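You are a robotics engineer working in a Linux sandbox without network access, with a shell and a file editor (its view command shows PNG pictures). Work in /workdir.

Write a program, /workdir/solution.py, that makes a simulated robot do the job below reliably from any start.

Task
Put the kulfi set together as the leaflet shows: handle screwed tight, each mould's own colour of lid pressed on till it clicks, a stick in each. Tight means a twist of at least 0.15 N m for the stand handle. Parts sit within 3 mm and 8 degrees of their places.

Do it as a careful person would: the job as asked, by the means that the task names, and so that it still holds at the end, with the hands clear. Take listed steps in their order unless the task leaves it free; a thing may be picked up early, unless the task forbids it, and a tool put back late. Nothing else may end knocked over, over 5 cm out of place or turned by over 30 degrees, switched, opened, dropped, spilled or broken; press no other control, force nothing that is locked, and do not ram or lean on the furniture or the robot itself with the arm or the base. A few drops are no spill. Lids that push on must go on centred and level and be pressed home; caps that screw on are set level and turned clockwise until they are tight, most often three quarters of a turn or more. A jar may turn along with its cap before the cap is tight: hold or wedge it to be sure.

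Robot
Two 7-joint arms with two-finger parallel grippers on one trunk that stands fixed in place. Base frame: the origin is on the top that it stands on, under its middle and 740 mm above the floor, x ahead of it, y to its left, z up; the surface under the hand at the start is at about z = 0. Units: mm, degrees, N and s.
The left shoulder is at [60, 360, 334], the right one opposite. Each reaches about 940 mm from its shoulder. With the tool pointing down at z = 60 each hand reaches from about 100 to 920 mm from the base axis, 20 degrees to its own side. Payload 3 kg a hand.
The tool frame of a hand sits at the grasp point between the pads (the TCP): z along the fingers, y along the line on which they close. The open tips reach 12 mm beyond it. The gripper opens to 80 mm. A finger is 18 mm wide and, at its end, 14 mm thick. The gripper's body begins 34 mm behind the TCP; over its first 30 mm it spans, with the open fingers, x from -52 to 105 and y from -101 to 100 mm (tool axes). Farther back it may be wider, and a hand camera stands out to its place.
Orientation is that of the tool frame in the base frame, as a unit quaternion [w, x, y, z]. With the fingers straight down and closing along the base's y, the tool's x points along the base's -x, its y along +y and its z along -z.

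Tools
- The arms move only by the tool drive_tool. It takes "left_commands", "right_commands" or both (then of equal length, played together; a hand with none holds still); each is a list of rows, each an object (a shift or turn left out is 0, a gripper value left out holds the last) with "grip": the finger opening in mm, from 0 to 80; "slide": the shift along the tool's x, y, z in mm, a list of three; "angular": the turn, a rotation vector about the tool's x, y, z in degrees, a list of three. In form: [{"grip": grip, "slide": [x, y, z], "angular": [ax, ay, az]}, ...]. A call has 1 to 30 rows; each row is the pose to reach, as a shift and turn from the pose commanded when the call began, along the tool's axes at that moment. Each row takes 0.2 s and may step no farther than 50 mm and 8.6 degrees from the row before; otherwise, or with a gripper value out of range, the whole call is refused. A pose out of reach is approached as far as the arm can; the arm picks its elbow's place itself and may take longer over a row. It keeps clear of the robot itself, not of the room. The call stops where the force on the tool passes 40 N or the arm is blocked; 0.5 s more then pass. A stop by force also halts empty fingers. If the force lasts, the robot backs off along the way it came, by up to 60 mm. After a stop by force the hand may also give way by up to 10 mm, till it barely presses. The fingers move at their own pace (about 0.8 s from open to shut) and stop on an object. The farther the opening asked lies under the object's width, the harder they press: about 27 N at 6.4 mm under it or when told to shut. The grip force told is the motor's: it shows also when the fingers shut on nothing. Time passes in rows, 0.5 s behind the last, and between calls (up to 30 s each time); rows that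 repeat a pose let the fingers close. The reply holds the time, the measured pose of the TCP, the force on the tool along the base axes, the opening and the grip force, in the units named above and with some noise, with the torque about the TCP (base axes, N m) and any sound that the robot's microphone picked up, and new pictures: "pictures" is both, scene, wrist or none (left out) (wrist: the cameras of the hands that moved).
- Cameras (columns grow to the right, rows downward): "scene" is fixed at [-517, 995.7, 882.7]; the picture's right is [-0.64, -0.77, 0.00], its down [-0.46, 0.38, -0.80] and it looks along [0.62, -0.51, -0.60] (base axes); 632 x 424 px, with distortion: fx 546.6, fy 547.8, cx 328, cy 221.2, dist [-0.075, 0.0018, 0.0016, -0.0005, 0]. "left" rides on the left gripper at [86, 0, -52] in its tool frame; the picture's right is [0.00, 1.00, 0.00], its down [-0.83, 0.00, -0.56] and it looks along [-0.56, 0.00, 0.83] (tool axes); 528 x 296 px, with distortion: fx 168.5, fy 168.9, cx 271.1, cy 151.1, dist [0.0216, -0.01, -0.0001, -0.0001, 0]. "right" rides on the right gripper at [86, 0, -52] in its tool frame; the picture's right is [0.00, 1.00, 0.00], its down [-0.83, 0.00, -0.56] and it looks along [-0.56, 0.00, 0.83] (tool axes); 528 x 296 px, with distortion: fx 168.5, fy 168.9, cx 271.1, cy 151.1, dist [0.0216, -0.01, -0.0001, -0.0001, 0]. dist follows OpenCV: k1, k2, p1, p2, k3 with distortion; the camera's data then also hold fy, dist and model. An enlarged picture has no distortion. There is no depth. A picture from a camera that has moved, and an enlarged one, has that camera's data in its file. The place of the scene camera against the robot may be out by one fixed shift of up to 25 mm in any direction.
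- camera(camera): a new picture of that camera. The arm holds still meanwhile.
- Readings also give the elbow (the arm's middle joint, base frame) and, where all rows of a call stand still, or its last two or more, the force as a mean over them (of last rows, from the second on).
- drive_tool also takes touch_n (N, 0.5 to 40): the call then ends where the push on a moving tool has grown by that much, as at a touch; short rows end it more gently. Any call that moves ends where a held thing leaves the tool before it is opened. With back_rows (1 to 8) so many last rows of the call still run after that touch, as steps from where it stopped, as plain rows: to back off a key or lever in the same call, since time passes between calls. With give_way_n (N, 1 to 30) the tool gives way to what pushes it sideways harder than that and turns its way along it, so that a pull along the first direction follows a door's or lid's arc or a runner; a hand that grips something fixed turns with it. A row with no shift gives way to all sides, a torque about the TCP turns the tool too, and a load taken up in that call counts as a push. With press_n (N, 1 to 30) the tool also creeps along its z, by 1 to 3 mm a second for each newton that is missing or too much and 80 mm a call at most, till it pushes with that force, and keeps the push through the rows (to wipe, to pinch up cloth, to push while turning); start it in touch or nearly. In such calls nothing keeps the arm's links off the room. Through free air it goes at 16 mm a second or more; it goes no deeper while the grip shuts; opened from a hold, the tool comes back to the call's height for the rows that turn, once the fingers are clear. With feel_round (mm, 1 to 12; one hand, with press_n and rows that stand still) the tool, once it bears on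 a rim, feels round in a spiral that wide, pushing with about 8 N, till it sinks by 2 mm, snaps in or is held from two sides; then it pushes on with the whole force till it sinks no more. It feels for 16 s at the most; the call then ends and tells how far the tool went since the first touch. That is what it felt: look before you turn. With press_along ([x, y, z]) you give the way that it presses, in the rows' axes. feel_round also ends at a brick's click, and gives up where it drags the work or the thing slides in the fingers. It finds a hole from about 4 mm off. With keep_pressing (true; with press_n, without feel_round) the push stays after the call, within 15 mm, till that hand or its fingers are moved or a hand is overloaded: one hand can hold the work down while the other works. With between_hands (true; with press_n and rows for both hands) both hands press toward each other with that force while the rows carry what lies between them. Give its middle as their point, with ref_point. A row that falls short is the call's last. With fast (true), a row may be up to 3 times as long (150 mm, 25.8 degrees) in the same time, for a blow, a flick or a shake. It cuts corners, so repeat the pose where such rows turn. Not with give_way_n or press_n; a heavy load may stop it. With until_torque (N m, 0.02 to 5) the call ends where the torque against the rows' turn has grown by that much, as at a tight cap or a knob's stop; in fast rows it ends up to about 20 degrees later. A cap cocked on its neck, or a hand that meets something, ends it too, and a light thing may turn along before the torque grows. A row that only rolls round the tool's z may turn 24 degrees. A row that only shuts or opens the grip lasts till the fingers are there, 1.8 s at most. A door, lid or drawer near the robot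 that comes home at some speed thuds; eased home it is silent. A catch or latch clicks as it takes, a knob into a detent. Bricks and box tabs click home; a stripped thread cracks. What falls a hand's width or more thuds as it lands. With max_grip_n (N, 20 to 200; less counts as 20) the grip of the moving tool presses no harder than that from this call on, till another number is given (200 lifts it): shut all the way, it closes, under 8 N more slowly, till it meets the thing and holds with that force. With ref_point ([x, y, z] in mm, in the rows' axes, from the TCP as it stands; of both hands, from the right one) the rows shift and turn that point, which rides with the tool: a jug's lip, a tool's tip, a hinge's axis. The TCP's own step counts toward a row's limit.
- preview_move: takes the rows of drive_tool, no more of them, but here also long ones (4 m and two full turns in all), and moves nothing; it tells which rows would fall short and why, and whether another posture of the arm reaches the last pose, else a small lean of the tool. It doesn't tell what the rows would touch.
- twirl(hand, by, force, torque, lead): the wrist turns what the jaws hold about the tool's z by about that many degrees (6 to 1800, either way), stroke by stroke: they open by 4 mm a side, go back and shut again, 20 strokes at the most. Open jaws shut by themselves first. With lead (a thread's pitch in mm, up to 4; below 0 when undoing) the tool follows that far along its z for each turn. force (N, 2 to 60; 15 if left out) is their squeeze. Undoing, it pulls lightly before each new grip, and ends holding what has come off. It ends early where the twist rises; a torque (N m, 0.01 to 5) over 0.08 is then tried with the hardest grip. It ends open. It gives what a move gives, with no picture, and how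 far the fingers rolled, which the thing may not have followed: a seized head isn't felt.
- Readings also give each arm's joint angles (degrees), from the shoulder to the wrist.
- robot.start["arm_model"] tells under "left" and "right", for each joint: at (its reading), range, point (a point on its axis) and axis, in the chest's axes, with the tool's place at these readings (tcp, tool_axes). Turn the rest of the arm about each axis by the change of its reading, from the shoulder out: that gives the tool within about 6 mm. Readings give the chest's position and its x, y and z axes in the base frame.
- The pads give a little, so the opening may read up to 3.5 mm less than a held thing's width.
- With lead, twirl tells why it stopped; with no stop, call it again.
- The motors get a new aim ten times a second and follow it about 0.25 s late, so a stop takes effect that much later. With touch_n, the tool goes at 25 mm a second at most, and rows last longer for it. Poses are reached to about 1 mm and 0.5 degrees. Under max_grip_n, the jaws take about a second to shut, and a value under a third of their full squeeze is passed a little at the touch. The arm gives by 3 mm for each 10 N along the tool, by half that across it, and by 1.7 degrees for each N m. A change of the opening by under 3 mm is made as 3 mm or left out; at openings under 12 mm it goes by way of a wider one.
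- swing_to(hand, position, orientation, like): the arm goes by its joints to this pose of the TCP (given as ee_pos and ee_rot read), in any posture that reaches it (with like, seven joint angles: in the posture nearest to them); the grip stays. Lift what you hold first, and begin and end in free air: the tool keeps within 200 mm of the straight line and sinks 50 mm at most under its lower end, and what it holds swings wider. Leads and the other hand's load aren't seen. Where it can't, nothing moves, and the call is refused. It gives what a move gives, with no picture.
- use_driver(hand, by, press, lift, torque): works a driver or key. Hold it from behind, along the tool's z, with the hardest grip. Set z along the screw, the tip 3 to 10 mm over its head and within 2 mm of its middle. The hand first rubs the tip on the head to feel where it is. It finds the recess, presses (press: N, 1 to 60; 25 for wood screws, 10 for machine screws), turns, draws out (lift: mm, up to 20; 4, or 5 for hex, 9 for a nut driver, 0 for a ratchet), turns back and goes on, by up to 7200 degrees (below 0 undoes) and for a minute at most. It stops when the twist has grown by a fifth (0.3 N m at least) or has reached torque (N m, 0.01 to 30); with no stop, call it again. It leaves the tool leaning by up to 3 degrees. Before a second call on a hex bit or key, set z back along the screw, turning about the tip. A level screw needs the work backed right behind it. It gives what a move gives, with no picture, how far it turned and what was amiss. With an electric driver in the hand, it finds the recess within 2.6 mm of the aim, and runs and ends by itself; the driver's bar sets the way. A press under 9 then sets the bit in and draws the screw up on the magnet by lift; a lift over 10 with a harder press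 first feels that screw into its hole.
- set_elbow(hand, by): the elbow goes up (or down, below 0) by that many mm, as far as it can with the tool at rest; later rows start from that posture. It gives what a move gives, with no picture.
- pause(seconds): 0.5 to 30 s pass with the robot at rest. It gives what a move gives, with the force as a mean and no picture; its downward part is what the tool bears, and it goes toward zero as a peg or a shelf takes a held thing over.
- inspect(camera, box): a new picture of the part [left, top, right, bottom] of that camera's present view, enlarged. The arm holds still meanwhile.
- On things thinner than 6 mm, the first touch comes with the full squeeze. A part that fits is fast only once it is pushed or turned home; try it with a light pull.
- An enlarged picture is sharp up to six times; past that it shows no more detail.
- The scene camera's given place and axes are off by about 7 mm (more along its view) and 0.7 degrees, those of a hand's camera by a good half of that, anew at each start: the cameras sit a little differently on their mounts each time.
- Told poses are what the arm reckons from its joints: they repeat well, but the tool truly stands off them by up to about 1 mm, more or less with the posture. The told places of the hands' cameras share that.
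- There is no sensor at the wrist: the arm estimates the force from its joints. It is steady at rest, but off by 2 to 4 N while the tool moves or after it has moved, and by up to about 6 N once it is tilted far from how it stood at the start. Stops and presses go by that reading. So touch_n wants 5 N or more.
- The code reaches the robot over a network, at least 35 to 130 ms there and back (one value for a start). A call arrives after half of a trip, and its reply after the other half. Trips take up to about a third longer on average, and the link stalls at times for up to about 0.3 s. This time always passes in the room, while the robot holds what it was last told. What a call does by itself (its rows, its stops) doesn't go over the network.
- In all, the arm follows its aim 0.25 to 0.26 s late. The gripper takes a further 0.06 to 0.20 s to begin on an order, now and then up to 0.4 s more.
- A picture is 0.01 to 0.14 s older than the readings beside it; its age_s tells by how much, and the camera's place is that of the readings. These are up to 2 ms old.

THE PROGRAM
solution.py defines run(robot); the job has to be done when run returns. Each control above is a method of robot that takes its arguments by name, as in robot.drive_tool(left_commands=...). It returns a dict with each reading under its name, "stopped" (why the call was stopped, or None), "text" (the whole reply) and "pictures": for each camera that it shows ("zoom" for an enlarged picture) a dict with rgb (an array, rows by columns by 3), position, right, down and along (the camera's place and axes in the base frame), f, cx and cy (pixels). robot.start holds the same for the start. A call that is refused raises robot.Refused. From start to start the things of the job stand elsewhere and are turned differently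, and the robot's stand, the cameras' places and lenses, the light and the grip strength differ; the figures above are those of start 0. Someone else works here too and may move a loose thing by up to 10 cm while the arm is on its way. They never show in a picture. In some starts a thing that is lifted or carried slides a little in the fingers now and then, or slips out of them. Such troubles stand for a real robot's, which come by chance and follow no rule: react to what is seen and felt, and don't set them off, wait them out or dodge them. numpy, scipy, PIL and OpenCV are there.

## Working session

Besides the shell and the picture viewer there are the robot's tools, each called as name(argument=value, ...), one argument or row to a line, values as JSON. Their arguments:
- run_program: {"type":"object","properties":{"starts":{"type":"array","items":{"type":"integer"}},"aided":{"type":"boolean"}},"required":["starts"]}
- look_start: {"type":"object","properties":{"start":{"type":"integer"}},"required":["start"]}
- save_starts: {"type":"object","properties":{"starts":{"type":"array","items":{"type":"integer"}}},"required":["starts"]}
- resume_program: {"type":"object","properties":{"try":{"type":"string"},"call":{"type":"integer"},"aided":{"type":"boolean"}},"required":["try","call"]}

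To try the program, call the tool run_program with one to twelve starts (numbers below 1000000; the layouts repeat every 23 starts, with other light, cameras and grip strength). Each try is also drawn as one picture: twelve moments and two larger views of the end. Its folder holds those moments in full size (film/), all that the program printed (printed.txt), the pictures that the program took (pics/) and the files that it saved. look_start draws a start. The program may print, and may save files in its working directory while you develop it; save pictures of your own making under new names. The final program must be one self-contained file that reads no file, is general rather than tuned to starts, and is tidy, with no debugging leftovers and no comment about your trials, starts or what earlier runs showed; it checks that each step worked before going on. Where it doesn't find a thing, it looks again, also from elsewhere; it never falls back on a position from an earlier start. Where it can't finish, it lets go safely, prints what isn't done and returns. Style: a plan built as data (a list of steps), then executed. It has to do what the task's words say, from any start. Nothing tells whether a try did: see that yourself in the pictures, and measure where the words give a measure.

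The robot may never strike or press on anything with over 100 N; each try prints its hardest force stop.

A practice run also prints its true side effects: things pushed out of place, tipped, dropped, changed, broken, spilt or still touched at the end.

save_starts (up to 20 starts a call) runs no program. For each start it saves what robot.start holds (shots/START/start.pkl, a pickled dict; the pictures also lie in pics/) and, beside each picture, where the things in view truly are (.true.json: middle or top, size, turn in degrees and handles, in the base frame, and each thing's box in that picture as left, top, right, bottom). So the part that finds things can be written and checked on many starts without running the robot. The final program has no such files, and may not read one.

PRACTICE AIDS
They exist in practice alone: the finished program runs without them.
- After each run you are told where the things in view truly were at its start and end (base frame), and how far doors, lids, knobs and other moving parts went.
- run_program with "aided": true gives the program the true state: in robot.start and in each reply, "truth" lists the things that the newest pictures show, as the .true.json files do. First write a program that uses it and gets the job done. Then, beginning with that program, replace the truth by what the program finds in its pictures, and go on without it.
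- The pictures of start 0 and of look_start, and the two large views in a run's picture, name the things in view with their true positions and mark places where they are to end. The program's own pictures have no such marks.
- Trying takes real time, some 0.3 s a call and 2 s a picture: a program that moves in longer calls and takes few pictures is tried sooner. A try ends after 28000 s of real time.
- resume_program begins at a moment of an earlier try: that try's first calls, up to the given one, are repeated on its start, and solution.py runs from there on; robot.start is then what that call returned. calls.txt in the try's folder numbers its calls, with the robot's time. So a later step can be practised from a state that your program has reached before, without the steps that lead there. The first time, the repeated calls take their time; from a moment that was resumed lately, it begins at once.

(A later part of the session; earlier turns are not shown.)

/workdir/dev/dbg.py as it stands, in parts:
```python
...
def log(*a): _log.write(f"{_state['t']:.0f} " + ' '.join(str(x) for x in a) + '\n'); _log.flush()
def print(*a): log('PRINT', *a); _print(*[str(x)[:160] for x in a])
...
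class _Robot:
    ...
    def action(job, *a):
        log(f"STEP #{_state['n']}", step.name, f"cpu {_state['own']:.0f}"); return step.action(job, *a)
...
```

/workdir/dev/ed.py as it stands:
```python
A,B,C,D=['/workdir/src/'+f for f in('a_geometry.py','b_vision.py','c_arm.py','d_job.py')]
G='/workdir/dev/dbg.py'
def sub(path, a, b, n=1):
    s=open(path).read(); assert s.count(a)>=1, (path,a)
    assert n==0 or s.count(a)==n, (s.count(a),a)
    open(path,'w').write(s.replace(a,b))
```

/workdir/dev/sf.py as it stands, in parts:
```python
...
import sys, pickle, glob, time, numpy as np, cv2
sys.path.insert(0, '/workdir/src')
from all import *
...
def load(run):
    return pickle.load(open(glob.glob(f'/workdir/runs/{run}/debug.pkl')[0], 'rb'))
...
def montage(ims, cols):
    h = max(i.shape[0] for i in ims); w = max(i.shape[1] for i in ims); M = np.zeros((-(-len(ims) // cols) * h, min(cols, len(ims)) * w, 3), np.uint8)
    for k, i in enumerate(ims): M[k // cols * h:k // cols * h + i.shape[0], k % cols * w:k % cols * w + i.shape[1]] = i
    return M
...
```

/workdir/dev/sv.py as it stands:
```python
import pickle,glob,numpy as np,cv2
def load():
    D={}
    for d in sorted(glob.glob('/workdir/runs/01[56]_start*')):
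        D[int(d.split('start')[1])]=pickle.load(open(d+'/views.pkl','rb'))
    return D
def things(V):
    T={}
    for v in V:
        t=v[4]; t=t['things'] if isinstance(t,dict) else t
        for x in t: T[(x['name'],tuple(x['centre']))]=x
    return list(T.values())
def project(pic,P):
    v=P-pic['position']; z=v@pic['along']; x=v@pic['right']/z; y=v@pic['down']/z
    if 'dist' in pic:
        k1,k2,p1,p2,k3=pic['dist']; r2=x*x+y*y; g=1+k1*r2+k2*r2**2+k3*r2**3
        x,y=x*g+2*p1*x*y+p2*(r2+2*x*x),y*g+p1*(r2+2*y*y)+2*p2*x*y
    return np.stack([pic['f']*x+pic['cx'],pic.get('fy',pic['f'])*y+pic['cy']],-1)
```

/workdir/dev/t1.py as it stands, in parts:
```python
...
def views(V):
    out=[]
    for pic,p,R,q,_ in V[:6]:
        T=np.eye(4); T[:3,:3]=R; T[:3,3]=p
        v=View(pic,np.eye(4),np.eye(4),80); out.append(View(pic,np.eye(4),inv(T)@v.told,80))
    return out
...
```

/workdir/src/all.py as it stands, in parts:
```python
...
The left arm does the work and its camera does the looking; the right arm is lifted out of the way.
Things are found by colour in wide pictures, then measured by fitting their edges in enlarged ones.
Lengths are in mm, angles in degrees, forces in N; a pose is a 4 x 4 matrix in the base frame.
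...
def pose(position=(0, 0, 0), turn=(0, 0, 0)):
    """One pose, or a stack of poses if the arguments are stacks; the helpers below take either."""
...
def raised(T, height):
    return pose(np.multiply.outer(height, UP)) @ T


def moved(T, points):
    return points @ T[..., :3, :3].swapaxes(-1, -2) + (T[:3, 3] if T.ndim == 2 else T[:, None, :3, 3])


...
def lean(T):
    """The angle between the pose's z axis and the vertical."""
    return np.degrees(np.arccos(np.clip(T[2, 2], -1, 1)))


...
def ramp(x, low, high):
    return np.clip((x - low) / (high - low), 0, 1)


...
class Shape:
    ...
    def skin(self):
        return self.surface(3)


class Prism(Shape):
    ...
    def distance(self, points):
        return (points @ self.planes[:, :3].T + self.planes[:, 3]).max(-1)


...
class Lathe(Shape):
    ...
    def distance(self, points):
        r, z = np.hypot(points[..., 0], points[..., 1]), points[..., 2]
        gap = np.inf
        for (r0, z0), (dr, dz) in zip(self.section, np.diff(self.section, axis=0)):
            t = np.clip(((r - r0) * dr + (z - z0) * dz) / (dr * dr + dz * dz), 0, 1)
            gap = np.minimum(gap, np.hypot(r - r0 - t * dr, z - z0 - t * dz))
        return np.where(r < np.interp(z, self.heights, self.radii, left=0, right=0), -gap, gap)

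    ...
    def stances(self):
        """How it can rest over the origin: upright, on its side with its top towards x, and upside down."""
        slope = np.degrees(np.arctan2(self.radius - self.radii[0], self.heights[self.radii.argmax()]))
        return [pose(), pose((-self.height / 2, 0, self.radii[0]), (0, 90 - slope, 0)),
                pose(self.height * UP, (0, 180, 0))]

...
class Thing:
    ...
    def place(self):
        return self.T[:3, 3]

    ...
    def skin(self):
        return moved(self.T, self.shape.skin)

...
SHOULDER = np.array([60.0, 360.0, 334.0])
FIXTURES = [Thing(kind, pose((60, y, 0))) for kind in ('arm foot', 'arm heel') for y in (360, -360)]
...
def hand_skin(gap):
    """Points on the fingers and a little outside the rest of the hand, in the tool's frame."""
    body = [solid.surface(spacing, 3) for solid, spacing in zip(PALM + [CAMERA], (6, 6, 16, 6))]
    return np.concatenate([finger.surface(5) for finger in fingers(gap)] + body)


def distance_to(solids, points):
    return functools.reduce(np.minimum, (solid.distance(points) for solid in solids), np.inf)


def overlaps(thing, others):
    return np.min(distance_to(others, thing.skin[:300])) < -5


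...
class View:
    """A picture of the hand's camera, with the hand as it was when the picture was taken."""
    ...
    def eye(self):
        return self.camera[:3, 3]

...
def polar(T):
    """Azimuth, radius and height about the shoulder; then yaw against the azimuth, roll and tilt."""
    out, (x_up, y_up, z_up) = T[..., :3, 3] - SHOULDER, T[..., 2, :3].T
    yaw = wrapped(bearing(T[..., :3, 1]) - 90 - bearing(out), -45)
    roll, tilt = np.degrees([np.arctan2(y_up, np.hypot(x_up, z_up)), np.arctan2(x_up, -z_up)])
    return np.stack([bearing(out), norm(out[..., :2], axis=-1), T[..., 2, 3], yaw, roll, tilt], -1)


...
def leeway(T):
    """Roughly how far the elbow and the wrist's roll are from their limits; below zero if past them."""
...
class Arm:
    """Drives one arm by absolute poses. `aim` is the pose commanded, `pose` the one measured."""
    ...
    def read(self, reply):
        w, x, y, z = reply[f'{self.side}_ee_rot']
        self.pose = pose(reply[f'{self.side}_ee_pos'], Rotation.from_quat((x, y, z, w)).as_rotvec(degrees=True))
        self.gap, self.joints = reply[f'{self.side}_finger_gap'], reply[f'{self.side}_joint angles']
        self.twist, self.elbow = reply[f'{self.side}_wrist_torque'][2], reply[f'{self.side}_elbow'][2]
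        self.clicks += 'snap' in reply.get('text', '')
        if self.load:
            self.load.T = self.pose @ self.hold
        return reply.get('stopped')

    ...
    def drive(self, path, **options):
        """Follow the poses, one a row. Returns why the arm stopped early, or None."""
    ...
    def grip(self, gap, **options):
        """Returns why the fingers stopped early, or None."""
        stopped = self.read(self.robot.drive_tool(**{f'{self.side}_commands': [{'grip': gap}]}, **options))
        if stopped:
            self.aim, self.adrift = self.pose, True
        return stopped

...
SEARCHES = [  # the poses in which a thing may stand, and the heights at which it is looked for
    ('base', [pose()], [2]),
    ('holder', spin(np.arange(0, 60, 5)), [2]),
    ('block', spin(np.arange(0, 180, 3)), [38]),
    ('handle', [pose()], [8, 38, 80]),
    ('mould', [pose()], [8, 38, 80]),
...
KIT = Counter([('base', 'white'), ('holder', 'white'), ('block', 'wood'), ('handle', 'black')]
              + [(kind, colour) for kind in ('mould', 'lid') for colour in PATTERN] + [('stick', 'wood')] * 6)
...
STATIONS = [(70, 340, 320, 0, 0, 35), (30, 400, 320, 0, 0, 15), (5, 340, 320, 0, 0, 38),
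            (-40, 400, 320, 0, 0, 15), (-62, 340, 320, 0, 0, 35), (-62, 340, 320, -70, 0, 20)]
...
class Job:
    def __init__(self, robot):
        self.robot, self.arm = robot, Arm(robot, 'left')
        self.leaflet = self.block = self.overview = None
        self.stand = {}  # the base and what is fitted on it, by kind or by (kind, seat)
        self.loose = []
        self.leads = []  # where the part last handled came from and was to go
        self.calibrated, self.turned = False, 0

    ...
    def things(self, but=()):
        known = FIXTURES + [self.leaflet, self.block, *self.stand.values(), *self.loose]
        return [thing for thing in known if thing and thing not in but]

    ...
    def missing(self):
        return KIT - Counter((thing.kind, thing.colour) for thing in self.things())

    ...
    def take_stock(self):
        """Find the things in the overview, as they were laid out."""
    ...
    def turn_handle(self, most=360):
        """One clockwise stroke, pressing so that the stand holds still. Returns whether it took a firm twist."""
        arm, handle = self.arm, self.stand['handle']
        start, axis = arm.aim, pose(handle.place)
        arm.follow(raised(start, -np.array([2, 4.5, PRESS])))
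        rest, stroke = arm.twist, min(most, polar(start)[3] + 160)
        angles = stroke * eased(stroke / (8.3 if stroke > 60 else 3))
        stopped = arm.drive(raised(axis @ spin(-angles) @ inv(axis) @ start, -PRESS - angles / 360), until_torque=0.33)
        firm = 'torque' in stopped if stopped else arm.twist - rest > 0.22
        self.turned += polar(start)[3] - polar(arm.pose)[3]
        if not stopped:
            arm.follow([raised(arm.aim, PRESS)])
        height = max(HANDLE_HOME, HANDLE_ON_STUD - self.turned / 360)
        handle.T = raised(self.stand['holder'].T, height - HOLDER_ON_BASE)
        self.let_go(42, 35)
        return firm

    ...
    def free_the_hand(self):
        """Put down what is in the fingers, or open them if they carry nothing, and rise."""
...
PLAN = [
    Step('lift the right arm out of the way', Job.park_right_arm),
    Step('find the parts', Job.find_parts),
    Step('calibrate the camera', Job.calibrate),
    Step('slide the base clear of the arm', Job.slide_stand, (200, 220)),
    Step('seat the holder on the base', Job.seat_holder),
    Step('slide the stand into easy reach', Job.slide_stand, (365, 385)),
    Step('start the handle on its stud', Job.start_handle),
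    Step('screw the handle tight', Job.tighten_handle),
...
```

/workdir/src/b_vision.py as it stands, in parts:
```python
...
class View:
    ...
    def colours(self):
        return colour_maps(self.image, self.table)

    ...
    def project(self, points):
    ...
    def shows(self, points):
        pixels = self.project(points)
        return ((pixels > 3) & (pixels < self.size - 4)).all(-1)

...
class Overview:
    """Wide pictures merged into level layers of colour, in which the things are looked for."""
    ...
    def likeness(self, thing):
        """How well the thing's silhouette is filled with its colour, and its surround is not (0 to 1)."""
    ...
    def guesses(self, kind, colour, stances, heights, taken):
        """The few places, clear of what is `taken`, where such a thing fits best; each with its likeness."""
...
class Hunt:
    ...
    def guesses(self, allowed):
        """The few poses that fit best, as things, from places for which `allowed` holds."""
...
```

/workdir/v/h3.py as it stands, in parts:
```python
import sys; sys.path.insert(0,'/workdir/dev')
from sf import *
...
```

```bash
cd /workdir && cat > dev/mock.py <<'EOF'
"""mock.py start [seed] : run the job's logic on a perfect robot (seed: scatter strays)"""
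import sys, pickle, time, glob; sys.path.insert(0,'/workdir/src'); sys.path.insert(0,'/workdir/dev')
import numpy as np, all as M
from all import *
np.set_printoptions(precision=0, suppress=True, linewidth=220)
N=int(sys.argv[1]); seed=int(sys.argv[2]) if len(sys.argv)>2 else 0; verbose=len(sys.argv)>3
start=pickle.load(open(f'/workdir/shots/{N}/start.pkl','rb'))
V=pickle.load(open(glob.glob(f'/workdir/runs/01[56]_start{N}/views.pkl')[0],'rb'))
class Refused(Exception): pass
S=dict(t=0,job=None,width=30,step='',minclear={},cpu=0,last=time.process_time(),worst=0,rows=0)
class Robot:
    Refused=Refused
    def __init__(s):
        s.start=start; s.T={}; s.gap={}
        for side in('left','right'):
            w,x,y,z=start[side+'_ee_rot']; s.T[side]=pose(start[side+'_ee_pos'],Rotation.from_quat((x,y,z,w)).as_rotvec(degrees=True)); s.gap[side]=80
        s.in_hand=Arm(s,'left').in_hand
    def reply(s,stopped=None,text=''):
        d=time.process_time()-S['last']; S['cpu']+=d; S['t']+=d
        if d>S['worst']: S['worst']=d; S['worst_at']=S['step']
        r=dict(stopped=stopped,text=text)
        for side in s.T:
            x,y,z,w=Rotation.from_matrix(s.T[side][:3,:3]).as_quat()
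            r.update({side+'_ee_pos':s.T[side][:3,3].tolist(),side+'_ee_rot':[w,x,y,z],side+'_finger_gap':s.gap[side],side+'_joint angles':[0]*7,side+'_wrist_torque':[0,0,0],side+'_elbow':[0,0,640]})
        C=s.T['left']@s.in_hand; p=dict(start['pictures']['left'],right=C[:3,0],down=C[:3,1],along=C[:3,2],position=C[:3,3]); r['pictures']=dict(left=p,zoom=p)
        S['last']=time.process_time(); return r
    def check(s,T):
        job=S['job']; pts=moved(T,hand_skin(round(s.gap['left']))[::2]); load=job.arm.load
        for th in job.things():
            if norm(th.middle-T[:3,3])>500: continue
            for name,p in (('hand',pts),('load',moved(T@job.arm.hold,load.shape.skin[:200]) if load else None)):
                if p is None or th is load: continue
                d=th.distance(p).min()
                if d<0.5:
                    key=(S['step'],name,str(th)); S['minclear'][key]=min(S['minclear'].get(key,9),d)
    def drive_tool(s,left_commands=None,right_commands=None,**o):
        t0=time.process_time()
        side='left' if left_commands else 'right'; rows=left_commands or right_commands; A=s.T[side]; last=np.eye(4); assert 1<=len(rows)<=30
        stopped=None
        for row in rows:
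            if 'grip' in row:
                assert 0<=row['grip']<=80
                s.gap[side]=row['grip'] or S['width']; S['t']+=1; continue
            D=pose(row['slide'],row['angular']); d=inv(last)@D; last=D
            assert norm(d[:3,3])<=50 and np.degrees(Rotation.from_matrix(d[:3,:3]).magnitude())<=8.6,(d,S['step'])
            s.T[side]=A@D; S['t']+=0.2; S['rows']+=1
            if side=='left':
                s.check(s.T[side])
                if leeway(s.T[side])<-3: S['minclear'][(S['step'],'reach','')]=leeway(s.T[side])
            if 'until_torque' in o and S['job'].turned+np.degrees(Rotation.from_matrix(D[:3,:3]).magnitude())>1480: stopped='torque'; break
        S['t']+=0.6; S['last']+=time.process_time()-t0
        return s.reply(stopped)
    def preview_move(s,left_commands):
        assert len(left_commands)<=30
        return s.reply()
    def swing_to(s,hand,position,orientation,like):
        w,x,y,z=orientation; s.T[hand]=pose(position,Rotation.from_quat((x,y,z,w)).as_rotvec(degrees=True)); S['t']+=1; return s.reply()
    def camera(s,camera): return s.reply()
    def inspect(s,camera,box): return s.reply()
def push_down(self,goal,heights,force):
    heights=np.array(heights); keep=heights[heights>0.01]
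    if heights.min()<=0: keep=np.r_[keep,0]
    self.drive(raised(goal,keep),touch_n=force); self.clicks+=force>=20
    return keep[-1]
Arm.push_down=push_down
look_round=Job.look_round
def lr(self,stations):
    look_round(self,stations); return [View(v[0],np.eye(4),self.arm.in_hand,80) for v in V] if stations is STATIONS else []
Job.look_round=lr
Job.measure=lambda *a,**k:True
M.solve_mount=lambda s:np.eye(4)
Job.check_stock=lambda s:None; Job.search=lambda s,d:None
go=Job.go
def g(self,ways,hover=0):
    w=go(self,ways,hover); S['width']=w.grip.width if w.grip else 30 if not self.arm.load else self.arm.width
    if verbose: print('    go',polar(w.T),f'cost {w.cost:.1f} rise {w.rise:.1f}',w.grip and w.grip.moves,f"t={S['t']:.0f}")
    return w
Job.go=g
sd=Job.set_down
def set_down(self,avoid=()):
    sd(self,avoid); th=self.loose[-1]; print('   set down',th,th.middle,round(lean(th.T)),'in',S['step'])
Job.set_down=set_down
def scatter(job):
    rng=np.random.default_rng(seed)
    for kind,n in(('lid',3),('mould',2),('stick',3),('handle',1)):
        for th in [t for t in job.loose if t.kind==kind][:n]:
            job.loose.remove(th)
            for _ in range(500):
                k=1 if kind in('stick','handle') else rng.integers(1,3)
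                th.T=pose((rng.uniform(150,560),rng.uniform(-100,700),0),(0,0,rng.uniform(0,360)))@th.shape.stances[k]
                if distance_to(job.things(),th.skin).min()>6: break
            job.loose.append(th); print('  stray',th,th.middle,k,round(th.heading),f'r={norm((th.middle-SHOULDER)[:2]):.0f} clear {distance_to(job.things(but=[th]),th.skin).min():.0f}')
robot=Robot(); job=S['job']=Job(robot)
for step in PLAN:
    S['step']=step.name
    if seed and 'start the handle' in step.name: scatter(job)
    if verbose: print(step.name)
    try: step.action(job,*step.arguments)
    except Trouble as e:
        print('TROUBLE',step.name,e)
        try: job.free_the_hand()
        except Trouble as e: print('  and',e); job.arm.load=None
    except KeyError: pass
    if 'calibrate' in step.name and job.missing(): print('missing',job.missing())
bad={k:round(float(v),1) for k,v in S['minclear'].items() if not (k[1]=='load' and v>-3.5) and not (k[1]=='hand' and k[2] in('handle',) and 'screw' in k[0]) and not (k[1]=='hand' and k[2] in('base','holder') and 'slide' in k[0])}
print(N,f"t={S['t']:.0f} cpu={S['cpu']:.0f} worst {S['worst']:.1f} at {S['worst_at']} rows {S['rows']} stand {job.stand['base'].place}",bad)
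EOF
timeout 550 python3 dev/mock.py 5 0 v 2>&1 | tail -150 | cut -c1-600
```

```text
lift the right arm out of the way
find the parts
    go [ 70. 340. 320.   0.   0.  35.] cost 0.0 rise 0.0 None t=10
    go [ 30. 400. 320.   0.   0.  15.] cost 0.0 rise 0.0 None t=13
    go [  5. 340. 320.   0.   0.  38.] cost 0.0 rise 0.0 None t=16
    go [-40. 400. 320.   0.   0.  15.] cost 0.0 rise 0.0 None t=19
    go [-62. 340. 320.   0.   0.  35.] cost 0.0 rise 0.0 None t=21
    go [-62. 340. 320. -70.   0.  20.] cost 0.0 rise 0.0 None t=25
    go [-45. 500. 340. -30.   0.  20.] cost 0.0 rise 0.0 None t=33
    go [-25. 290. 300.   0.   0.  45.] cost 0.0 rise 0.0 None t=36
    go [  0. 460. 360.   0.   0.  15.] cost 0.0 rise 0.0 None t=39
    go [ 40. 290. 300.   0.   0.  45.] cost 0.0 rise 0.0 None t=42
    go [ 50. 480. 320.   0.   0.  15.] cost 0.0 rise 0.0 None t=45
    go [ 85. 330. 300.   0.   0.  35.] cost 0.0 rise 0.0 None t=48
calibrate the camera
    go [-16. 332. 230.   0.   0.  -0.] cost 0.1 rise 0.0 None t=56
    go [-18. 385. 142.  42.   0.  -0.] cost 0.6 rise 0.0 None t=59
    go [-16. 380. 142.   0.   0.  -0.] cost 0.1 rise 0.0 None t=62
    go [-14. 389. 142. -57.   0.  -0.] cost 0.6 rise 0.0 None t=65
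    go [ -14.  410.  142. -122.    0.   -0.] cost 1.4 rise 0.0 None t=69
missing Counter({('handle', 'black'): 1})
slide the base clear of the arm
    go [ -2. 230. 103.   0.   0.  30.] cost 7.6 rise 0.0 None t=78
    go [ -2. 177.  44. -10.   0.  45.] cost -5.2 rise 0.0 1 t=81
    go [ -2. 275. 103.   0.   0.  30.] cost 7.6 rise 0.0 None t=99
seat the holder on the base
    go [ -2. 275. 103.   0.   0.  30.] cost 7.6 rise 0.0 None t=103
    go [-16. 400.  20. -39.   0.  36.] cost 187.6 rise 0.0 0 t=106
    go [ -2. 222.  65. -28.   0.  36.] cost 3.2 rise 0.0 None t=121
    go [ -2. 275. 147.   0.   0.  30.] cost 2.6 rise 0.0 None t=133
slide the stand into easy reach
    go [ -2. 275. 147.   0.   0.  30.] cost 2.6 rise 0.0 None t=137
    go [ -2. 222.  64. -28.   0.  36.] cost -5.8 rise 0.0 0 t=140
    go [-17. 365. 159.   0.   0.  -0.] cost 0.1 rise 0.0 None t=158
start the handle on its stud
TROUBLE start the handle on its stud no handle can be taken
screw the handle tight
stand a pink mould in seat 1
    go [ 43. 450.  84.   5.   0.  -0.] cost 180.9 rise 0.0 0 t=167
    go [-15. 424.  91.  -9.   0.  -0.] cost 0.0 rise 0.0 None t=183
stand a green mould in seat 2
    go [ 68. 439.  84.  -8.   0.  -0.] cost 181.6 rise 0.0 0 t=198
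    go [ -9. 387.  91. -75.  -0.  -0.] cost 0.8 rise 0.0 None t=215
stand a yellow mould in seat 3
    go [ 50. 500.  84. -14.   0.  -0.] cost 180.8 rise 0.0 0 t=230
    go [-10. 331.  91. -14.   0.   0.] cost 0.0 rise 0.0 None t=246
stand a pink mould in seat 4
    go [ 33. 306.  84.  -9.   0.   9.] cost 183.1 rise 0.0 0 t=260
    go [-20. 317.  91.  56.   0.   9.] cost 1.6 rise 0.0 None t=275
stand a green mould in seat 5
    go [ 25. 417.  84. -13.   0.  -0.] cost 181.3 rise 0.0 0 t=289
    go [-26. 362.  91. -52.   0.   0.] cost 0.5 rise 0.0 None t=305
stand a yellow mould in seat 6
    go [ 53. 345.  84.  -5.   0.  -0.] cost 182.9 rise 0.0 0 t=321
    go [-22. 413.  91.  34.   0.   0.] cost 2.1 rise 0.0 None t=336
press a pink lid on mould 1
    go [-66. 494.  25.  -6.   0.  -0.] cost 180.9 rise 0.0 0 t=351
    go [-15. 424. 107. -75.  -0.   0.] cost 0.8 rise 0.0 None t=366
press a green lid on mould 2
    go [-42. 503.  25.  -6.   0.  -0.] cost 180.3 rise 0.0 0 t=378
    go [ -9. 387. 107. -27.  -0.   0.] cost 0.2 rise 0.0 None t=392
press a yellow lid on mould 3
    go [-54. 500.  25.  -6.   0.  -0.] cost 181.6 rise 0.0 0 t=406
    go [-10. 331. 107.  -8.  -0.   0.] cost 1.5 rise 0.0 None t=420
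press a pink lid on mould 4
    go [ -47.  314.   25. -133.    0.   -0.] cost 187.8 rise 0.0 0 t=435
    go [-20. 317. 107.  26.  -0.  -0.] cost 4.1 rise 0.0 None t=452
press a green lid on mould 5
    go [-37. 422.  25. -23.   0.  -0.] cost 190.7 rise 0.0 0 t=466
    go [-26. 362. 107. -10.   0.  -0.] cost 1.5 rise 0.0 None t=479
press a yellow lid on mould 6
    go [ -56.  399.   25. -100.    0.   -0.] cost 183.0 rise 0.0 0 t=494
    go [-22. 413. 107.  22.  -0.  -0.] cost 1.9 rise 0.0 None t=510
put a stick in lid 1
    go [-70. 381. 108.  13.   0.  -0.] cost 184.1 rise 0.0 0 t=524
    go [-15. 424. 115.  -9.  -0.   0.] cost 1.3 rise 14.5 None t=540
put a stick in lid 2
    go [-71. 415. 108.   2.   0.  -0.] cost 182.5 rise 0.0 0 t=558
    go [ -9. 387. 115.  -9.  -0.   0.] cost 1.3 rise 14.5 None t=576
put a stick in lid 3
    go [-69. 348. 108. -36.   0.  -0.] cost 184.1 rise 0.0 0 t=594
    go [-10. 331. 115.  -8.  -0.   0.] cost 1.3 rise 14.5 None t=613
put a stick in lid 4
    go [-68. 315. 108. -25.   0.   9.] cost 185.7 rise 0.0 0 t=630
    go [-20. 317. 115. -10.   0.   9.] cost 2.1 rise 15.8 None t=648
put a stick in lid 5
    go [-67. 282. 108. -14.   0.  18.] cost 187.2 rise 0.0 0 t=665
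    go [-26. 362. 115. -10.  -0.  18.] cost 3.0 rise 16.8 None t=682
put a stick in lid 6
    go [-65. 249. 108.  -4.   0.  27.] cost 187.4 rise 0.0 0 t=698
    go [-22. 413. 115.  -8.  -0.  27.] cost 3.8 rise 17.4 None t=716
take the hand clear
    go [ 30. 400. 320.   0.   0.  15.] cost 0.0 rise 0.0 None t=733
5 t=733 cpu=46 worst 5.2 at find the parts rows 2176 stand [414. 252.   0.] {('press a pink lid on mould 1', 'load', 'pink mould'): -10.0, ('press a green lid on mould 2', 'load', 'green mould'): -10.0, ('press a yellow lid on mould 3', 'load', 'yellow mould'): -10.0, ('press a pink lid on mould 4', 'load', 'pink mould'): -10.0, ('press a green lid on mould 5', 'load', 'green mould'): -10.0, ('press a yellow lid on mould 6', 'load', 'yellow mould'): -10.0, ('put a stick in lid 1', 'load', 'block'): -19.4, ('put a stick in lid 1', 'load', 'pink lid'): -7.2, ('put a stick in lid 1', 'load', 'pin
```

```bash
cd /workdir && cat > dev/st.py <<'EOF'
"""st.py : take_stock on all stored first surveys"""
import sys; sys.path.insert(0,'/workdir/dev')
from sf import *
import sv
np.set_printoptions(precision=0,suppress=True,linewidth=220)
def cases():
    for n,V in sorted(sv.load().items()):
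        S=pickle.load(open(f'/workdir/shots/{n}/start.pkl','rb'))
        class R: start=S
        a=Arm(R,'left')
        yield f'old{n}',R,[View(v[0],np.eye(4),a.in_hand,80) for v in V],sv.things(V)
    for d in sorted(glob.glob('/workdir/runs/*/debug.pkl')):
        run=d.split('/')[-2]
        if int(run[:3])<20: continue
        D=load(run); n=int(run.split('start')[1])
        class R: start=pickle.load(open(f'/workdir/shots/{n%23}/start.pkl','rb'))
        for S in D['stocks'][:2]:
            yield run,R,[View(p,S['mount'],S['in_hand'],g) for p,g in S['views']],None
if __name__=='__main__':
  for name,R,views,truth in cases():
    if len(sys.argv)>1 and name not in sys.argv[1:]: continue
    job=Job(R); t=time.time(); job.overview=O=Overview(views); job.take_stock(); t=time.time()-t
    lk={}
    for th in job.things()[len(FIXTURES)+1:]:
        if th.kind!='stick': k=th.kind[0]+th.colour[0]; lk[k]=min(lk.get(k,9),round(float(O.likeness(th)),2))
    decoy=max([(round(float(l),2),str(th)) for kind,st,h in SEARCHES for c in {c for k,c in KIT if k==kind} for l,th in O.guesses(kind,c,st,h,job.things())],default=None)
    print(name,f'{t:.0f}s',dict(job.missing()),' '.join(f'{k}{v}' for k,v in sorted(lk.items())),'decoy',decoy,O.table)
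EOF
timeout 570 python3 dev/st.py
```

```text
old0 4s {} bw0.53 hb0.46 hw0.85 lg0.67 lp0.78 ly0.72 mg0.67 mp0.7 my0.73 decoy (0.85, 'holder') [117.  89.  64.]
old1 4s {} bw0.66 hb0.28 hw0.73 lg0.73 lp0.7 ly0.76 mg0.66 mp0.48 my0.47 decoy (0.77, 'yellow lid') [91. 77. 61.]
old2 4s {} bw0.46 hb0.33 hw0.55 lg0.63 lp0.64 ly0.64 mg0.56 mp0.37 my0.54 decoy (0.69, 'yellow lid') [92. 70. 50.]
old3 4s {} bw0.67 hb0.34 hw0.78 lg0.68 lp0.74 ly0.72 mg0.59 mp0.58 my0.61 decoy (0.78, 'holder') [95. 76. 57.]
old4 4s {} bw0.58 hb0.47 hw0.6 lg0.66 lp0.56 ly0.69 mg0.63 mp0.56 my0.66 decoy (0.78, 'yellow mould') [99. 80. 60.]
old5 4s {('handle', 'black'): 1} bw0.59 hw0.61 lg0.58 lp0.61 ly0.69 mg0.52 mp0.63 my0.63 decoy (0.7, 'yellow lid') [104.  83.  63.]
old6 4s {} bw0.69 hb0.28 hw0.7 lg0.79 lp0.81 ly0.82 mg0.58 mp0.61 my0.33 decoy (0.84, 'yellow lid') [106.  86.  68.]
old7 4s {('handle', 'black'): 1} bw0.53 hw0.66 lg0.58 lp0.53 ly0.61 mg0.62 mp0.53 my0.62 decoy (0.67, 'yellow mould') [99. 72. 52.]
old8 4s {} bw0.44 hb0.36 hw0.7 lg0.63 lp0.6 ly0.48 mg0.64 mp0.75 my0.72 decoy (0.77, 'base') [95. 75. 55.]
old9 4s {} bw0.68 hb0.29 hw0.74 lg0.75 lp0.74 ly0.76 mg0.65 mp0.37 my0.34 decoy (0.78, 'pink lid') [132. 105.  80.]
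old10 4s {} bw0.4 hb0.4 hw0.6 lg0.61 lp0.61 ly0.66 mg0.56 mp0.5 my0.66 decoy (0.69, 'yellow mould') [105.  83.  65.]
old11 4s {} bw0.6 hb0.28 hw0.75 lg0.82 lp0.88 ly0.76 mg0.5 mp0.48 my0.47 decoy (0.9, 'pink lid') [108.  86.  65.]
old14 4s {} bw0.46 hb0.46 hw0.52 lg0.54 lp0.49 ly0.48 mg0.44 mp0.44 my0.53 decoy (0.7, 'base') [99. 80. 59.]
020_start1 4s {} bw0.67 hb0.35 hw0.78 lg0.73 lp0.72 ly0.78 mg0.7 mp0.67 my0.76 decoy (0.8, 'yellow lid') [95. 80. 63.]
020_start1 4s {} bw0.7 hb0.38 hw0.88 lg0.83 lp0.84 ly0.86 mg0.71 mp0.76 my0.81 decoy (0.9, 'yellow lid') [95. 80. 63.]
020_start19 4s {} bw0.57 hb0.45 hw0.74 lg0.77 lp0.87 ly0.8 mg0.72 mp0.69 my0.75 decoy (0.87, 'yellow lid') [103.  84.  65.]
020_start19 4s {} bw0.58 hb0.47 hw0.77 lg0.8 lp0.86 ly0.81 mg0.73 mp0.78 my0.77 decoy (0.88, 'yellow lid') [103.  84.  65.]
020_start3 4s {} bw0.78 hb0.45 hw0.86 lg0.79 lp0.85 ly0.85 mg0.76 mp0.76 my0.83 decoy (0.9, 'yellow lid') [100.  80.  61.]
020_start3 4s {} bw0.78 hb0.45 hw0.84 lg0.8 lp0.86 ly0.9 mg0.75 mp0.57 my0.81 decoy (0.91, 'yellow lid') [100.  80.  61.]
020_start5 4s {} bw0.7 hb0.44 hw0.66 lg0.71 lp0.73 ly0.82 mg0.66 mp0.65 my0.76 decoy (0.82, 'yellow lid') [102.  81.  61.]
020_start5 4s {} bw0.73 hb0.45 hw0.88 lg0.81 lp0.86 ly0.9 mg0.78 mp0.61 my0.8 decoy (0.92, 'pink lid') [102.  81.  61.]
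```

```bash
cd /workdir && cat > v/k1.py <<'EOF'
import sys; sys.path.insert(0,'/workdir/dev')
from st import *
ims=[]
for name,R,views,truth in cases():
    if name not in('old5','old7','old1','old0'): continue
    O=Overview(views); c=np.array([t['centre'] for t in truth if t['name']=='stand handle'][0])
    print(name,c,[(round(float(l),2),th.middle) for l,th in O.guesses('handle','black',[pose()],[8,38,80],FIXTURES)])
    n=0
    for v in views:
        if v.shows(c) and n<4:
            u,w=v.project(c).astype(int); sl=np.s_[max(w-35,0):w+35,max(u-35,0):u+35]
            a=v.picture['rgb'][sl][...,::-1]; b=np.dstack([v.colours[sl][...,4]*255]*3).astype(np.uint8)
            ims.append(cv2.resize(np.hstack([a,b]),(350,175),interpolation=cv2.INTER_NEAREST)); n+=1
    ims+= [np.zeros((175,350,3),np.uint8)]*(4-n)
cv2.imwrite('v/a.png',montage(ims,4))
EOF
python3 v/k1.py
```

```text
old0 [171. 535.  44.] [(0.46, array([168., 537.,  44.])), (0.18, array([ 417., -450.,   44.])), (0.12, array([ 453., -450.,   44.])), (0.15, array([-90., -45.,  44.])), (0.18, array([ 168., -390.,   44.])), (0.12, array([ 294., -450.,   44.])), (0.13, array([ 321., -450.,   44.])), (0.13, array([ 390., -450.,   44.]))]
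old1 [ 55. 557.  44.] [(0.12, array([ 459., -450.,   44.])), (0.15, array([-63., -18.,  44.])), (0.28, array([ 60., 555.,  44.])), (0.16, array([ 447., -399.,   44.])), (0.13, array([ 408., -450.,   44.])), (0.15, array([ 528., -396.,   44.])), (0.12, array([ 375., -450.,   44.])), (0.11, array([ 348., -450.,   44.]))]
old5 [101. 554.  44.] [(0.18, array([ 450., -402.,   44.])), (0.21, array([-57., -27.,  44.])), (0.1, array([-93., -51.,  44.])), (0.08, array([-84., -27.,  44.])), (0.23, array([-24., 747.,  44.])), (0.15, array([-21., 819.,  44.])), (0.19, array([-18., 717.,  44.])), (0.0, array([ 543., -450.,   44.]))]
old7 [182. 542.  44.] [(0.21, array([-54., -24.,  44.])), (0.22, array([177., 543.,  44.])), (0.14, array([-84., -42.,  44.])), (0.09, array([-78., -15.,  44.])), (0.11, array([-45., 762.,  44.])), (0.12, array([-48., 735.,  44.]))]
```

View /workdir/v/a.png

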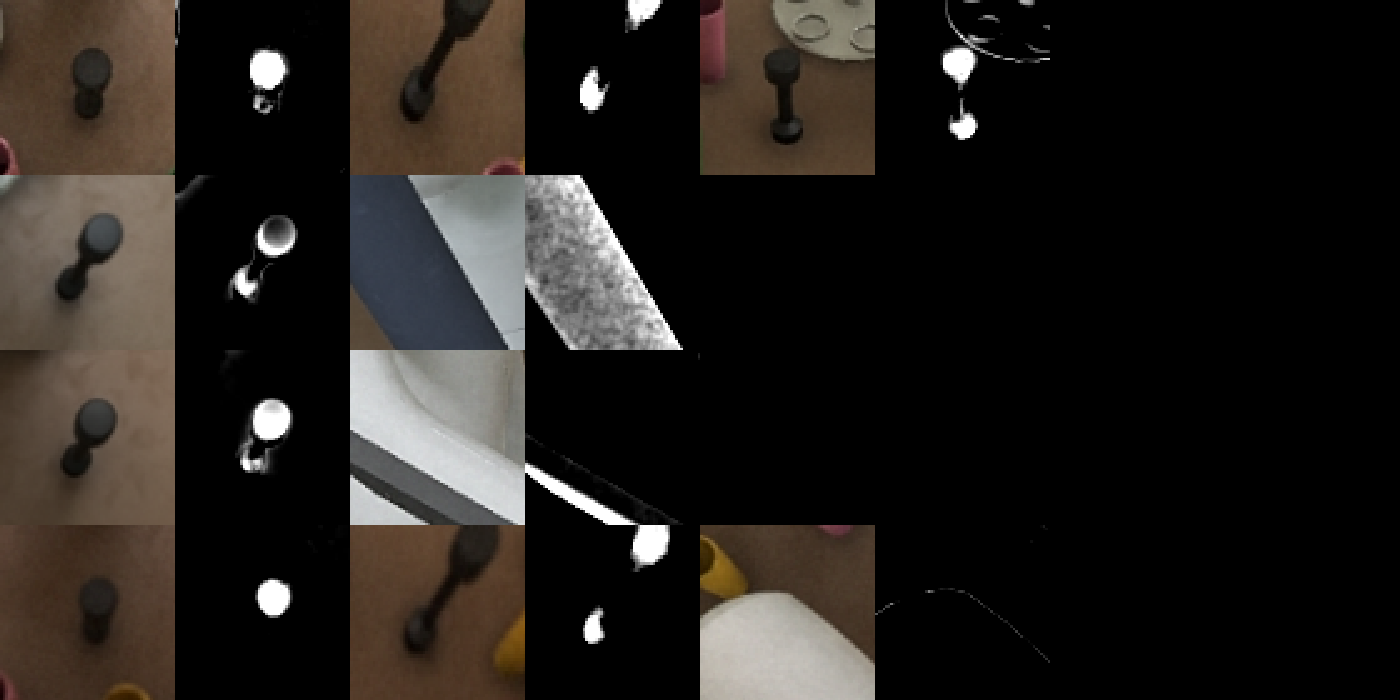

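```bash
cd /workdir && grep -n -A14 "def colour_maps" old/b_vision.py; cat > v/k2.py <<'EOF'
import sys; sys.path.insert(0,'/workdir/dev')
from st import *
im=np.full((700,1400,3),255,np.uint8)
def put(P,col):
    for k,(a,b) in enumerate(((P[:,1]-P[:,0],P[:,2]),(P[:,0]+P[:,1],P[:,2]))):
        x=(700*k+300+a*500).astype(int).clip(0,1399); y=(150-b*300).astype(int).clip(0,699); im[y,x]=col
H=[];T=[]
for name,R,views,truth in cases():
    if not truth: continue
    O=Overview(views); c=np.array([t['centre'] for t in truth if t['name']=='stand handle'][0]); th=Thing('handle',pose((c[0],c[1],0)),'black')
    for v in views[:3]:
        red,green,blue=np.moveaxis(np.log((v.image+8)/(v.table+8)),-1,0); F=np.dstack([red-green,blue-green,(red+green+blue)/3])
        if v.shows(th.skin).all() and v.colours[...,4][tuple(v.project(th.top).astype(int)[::-1])]>0.3:
            m=np.zeros(F.shape[:2],np.uint8); u,w=v.project(th.skin).round().astype(int).T; m[w,u]=1; m=cv2.morphologyEx(m,cv2.MORPH_CLOSE,None)
            H.append(F[cv2.erode(m,None)>0]); T.append(F[(cv2.dilate(m,None,iterations=12)>0)&(cv2.dilate(m,None,iterations=3)==0)])
put(np.concatenate(T),(0,160,255)); put(np.concatenate(H),(0,0,0))
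for k in(0,1):
    for a in np.arange(-.4,.7,.2): cv2.putText(im,f'|{a:.1f}',(int(700*k+300+a*500),690),0,.4,(255,0,0))
for b in np.arange(-1.6,.5,.2): cv2.putText(im,f'_{b:.1f}',(0,int(150-b*300)),0,.4,(255,0,0))
cv2.imwrite('v/a.png',im)
EOF
python3 v/k2.py
```

```text
146:def colour_maps(image, table):
147-    """How well each pixel matches each of COLOURS (0 to 1), judged against the table's colour."""
148-    red, green, blue = np.moveaxis(np.log((image + 8) / (table + 8)), -1, 0)
149-    u, v, light = red - green, blue - green, (red + green + blue) / 3
150-    pink, yellow = ramp(u + v, 0.12, 0.24), ramp(0.25 * light - v, 0.27, 0.38) * ramp(u, -0.4, -0.25)
151-    plain = ramp(abs(u + v), 0.2, 0.1)
152-    maps = [pink, ramp(u, -0.3, -0.5) * ramp(u + v, -0.3, -0.5), yellow,
153-            ramp(v - u, 0.16, 0.28) * ramp(light, -0.1, 0.2) * plain,
154-            ramp(light, 0.1, -0.3) * ramp(v - u, 0.14, 0.28) * plain,
155-            ramp(0.4 * light - v, 0.1, 0.2) * ramp(u, -0.2, -0.12) * (1 - yellow),
156-            ramp(abs(u), 0.16, 0.1) * ramp(abs(v - 0.2 * light), 0.14, 0.08)]
157-    return np.stack(maps, -1).astype(np.float32)
158-
159-
160-class Overview:
```

View /workdir/v/a.png

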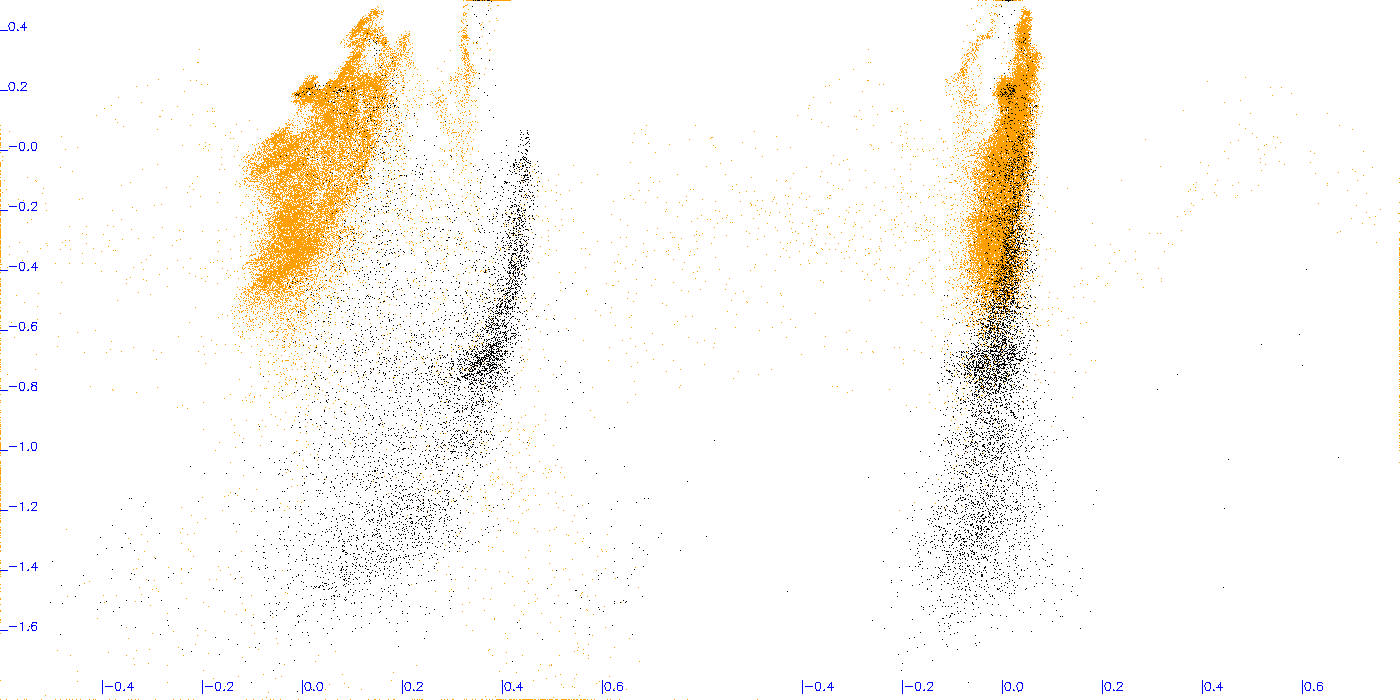

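```bash
cd /workdir && cat > /tmp/e.py <<'EOF'
import sys; sys.path.insert(0,'/workdir/dev')
from ed import *
sub(B, "ramp(light, 0.1, -0.3) * ramp(v - u, 0.14, 0.28) * plain,", "ramp(light, 0.15, -0.1) * ramp(v - u - 0.4 * light, 0.26, 0.38) * plain,")
sub(B, "plain = ramp(abs(u + v), 0.2, 0.1)", "plain = ramp(abs(u + v), 0.22, 0.12)")
sub(A, "    return np.min(distance_to(others, thing.skin[:300])) < -5", "    return np.min(distance_to(others, thing.skin[:300])) < -5 or any(map(thing.resembles, others))")
sub('/workdir/dev/st.py', "    decoy=max([(round(float(l),2),str(th)) for kind,st,h in SEARCHES for c in {c for k,c in KIT if k==kind} for l,th in O.guesses(kind,c,st,h,job.things())],default=None)", "    decoy=sorted([(round(float(l),2),str(th),*th.place[:2].astype(int).tolist()) for kind,st,h in SEARCHES for c in {c for k,c in KIT if k==kind} for l,th in O.guesses(kind,c,st,h,job.things())])[-2:]")
EOF
python3 /tmp/e.py; dev/build; timeout 570 python3 dev/st.py | cut -d'[' -f1,2
```

```text
1592 src/all.py
old0 4s {} bw0.53 hb0.68 hw0.85 lg0.67 lp0.78 ly0.72 mg0.67 mp0.7 my0.73 decoy [(0.37, 'base', 477, 408), (0.38, 'base', 447, 420)] 
old1 4s {} bw0.66 hb0.4 hw0.73 lg0.73 lp0.7 ly0.76 mg0.66 mp0.48 my0.47 decoy [(0.35, 'holder', 411, 402), (0.35, 'holder', 450, 378)] 
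old2 4s {} bw0.46 hb0.47 hw0.55 lg0.63 lp0.64 ly0.64 mg0.56 mp0.37 my0.54 decoy [(0.33, 'base', 402, 93), (0.36, 'base', 285, 243)] 
old3 4s {} bw0.67 hb0.58 hw0.78 lg0.68 lp0.74 ly0.72 mg0.59 mp0.58 my0.61 decoy [(0.37, 'base', 438, 279), (0.38, 'base', 204, 315)] 
old4 4s {} bw0.58 hb0.69 hw0.6 lg0.66 lp0.56 ly0.69 mg0.63 mp0.56 my0.66 decoy [(0.36, 'base', 441, 366), (0.36, 'base', 447, 306)] 
old5 4s {} bw0.59 hb0.41 hw0.61 lg0.58 lp0.61 ly0.69 mg0.52 mp0.63 my0.63 decoy [(0.3, 'holder', 405, 222), (0.31, 'base', 471, 267)] 
old6 4s {} bw0.69 hb0.47 hw0.7 lg0.79 lp0.81 ly0.82 mg0.58 mp0.61 my0.33 decoy [(0.34, 'holder', 420, 261), (0.4, 'base', 462, 288)] 
old7 4s {} bw0.53 hb0.43 hw0.66 lg0.58 lp0.53 ly0.61 mg0.62 mp0.53 my0.62 decoy [(0.35, 'base', 447, 339), (0.35, 'base', 450, 309)] 
old8 4s {} bw0.44 hb0.59 hw0.7 lg0.63 lp0.6 ly0.48 mg0.64 mp0.75 my0.72 decoy [(0.36, 'base', 435, 135), (0.36, 'base', 456, 186)] 
old9 4s {} bw0.68 hb0.41 hw0.74 lg0.75 lp0.74 ly0.76 mg0.65 mp0.37 my0.34 decoy [(0.32, 'holder', 408, 207), (0.42, 'base', 447, 237)] 
old10 4s {} bw0.4 hb0.53 hw0.6 lg0.61 lp0.61 ly0.66 mg0.56 mp0.5 my0.66 decoy [(0.35, 'base', 357, 39), (0.36, 'base', 381, 57)] 
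old11 4s {} bw0.6 hb0.5 hw0.75 lg0.82 lp0.88 ly0.76 mg0.5 mp0.48 my0.47 decoy [(0.37, 'base', 441, 123), (0.43, 'base', 456, 150)] 
old14 4s {} bw0.46 hb0.54 hw0.52 lg0.54 lp0.49 ly0.48 mg0.44 mp0.44 my0.53 decoy [(0.35, 'base', 447, 195), (0.35, 'holder', 465, 135)] 
020_start1 3s {} bw0.67 hb0.7 hw0.78 lg0.73 lp0.72 ly0.78 mg0.7 mp0.67 my0.76 decoy [(0.42, 'base', 453, 426), (0.42, 'green lid', 390, 714)] 
020_start1 3s {} bw0.7 hb0.72 hw0.88 lg0.83 lp0.84 ly0.86 mg0.71 mp0.76 my0.81 decoy [(0.39, 'green lid', 387, 747), (0.43, 'green lid', 390, 720)] 
020_start19 3s {} bw0.57 hb0.75 hw0.74 lg0.77 lp0.87 ly0.8 mg0.72 mp0.69 my0.75 decoy [(0.36, 'base', 468, 96), (0.37, 'base', 435, 102)] 
020_start19 3s {} bw0.58 hb0.78 hw0.77 lg0.8 lp0.86 ly0.81 mg0.73 mp0.78 my0.77 decoy [(0.37, 'base', 468, 93), (0.38, 'base', 435, 99)] 
020_start3 3s {} bw0.78 hb0.71 hw0.86 lg0.79 lp0.85 ly0.85 mg0.76 mp0.76 my0.83 decoy [(0.37, 'base', 462, 300), (0.38, 'base', 456, 333)] 
020_start3 4s {} bw0.78 hb0.73 hw0.84 lg0.8 lp0.86 ly0.9 mg0.75 mp0.57 my0.81 decoy [(0.38, 'base', 426, 345), (0.38, 'base', 441, 279)] 
020_start5 3s {} bw0.7 hb0.64 hw0.66 lg0.71 lp0.73 ly0.82 mg0.66 mp0.65 my0.76 decoy [(0.35, 'base', 474, 237), (0.35, 'holder', 402, 273)] 
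020_start5 3s {} bw0.73 hb0.74 hw0.88 lg0.81 lp0.86 ly0.9 mg0.78 mp0.61 my0.8 decoy [(0.37, 'holder', 402, 273), (0.38, 'base', 447, 219)] 
```

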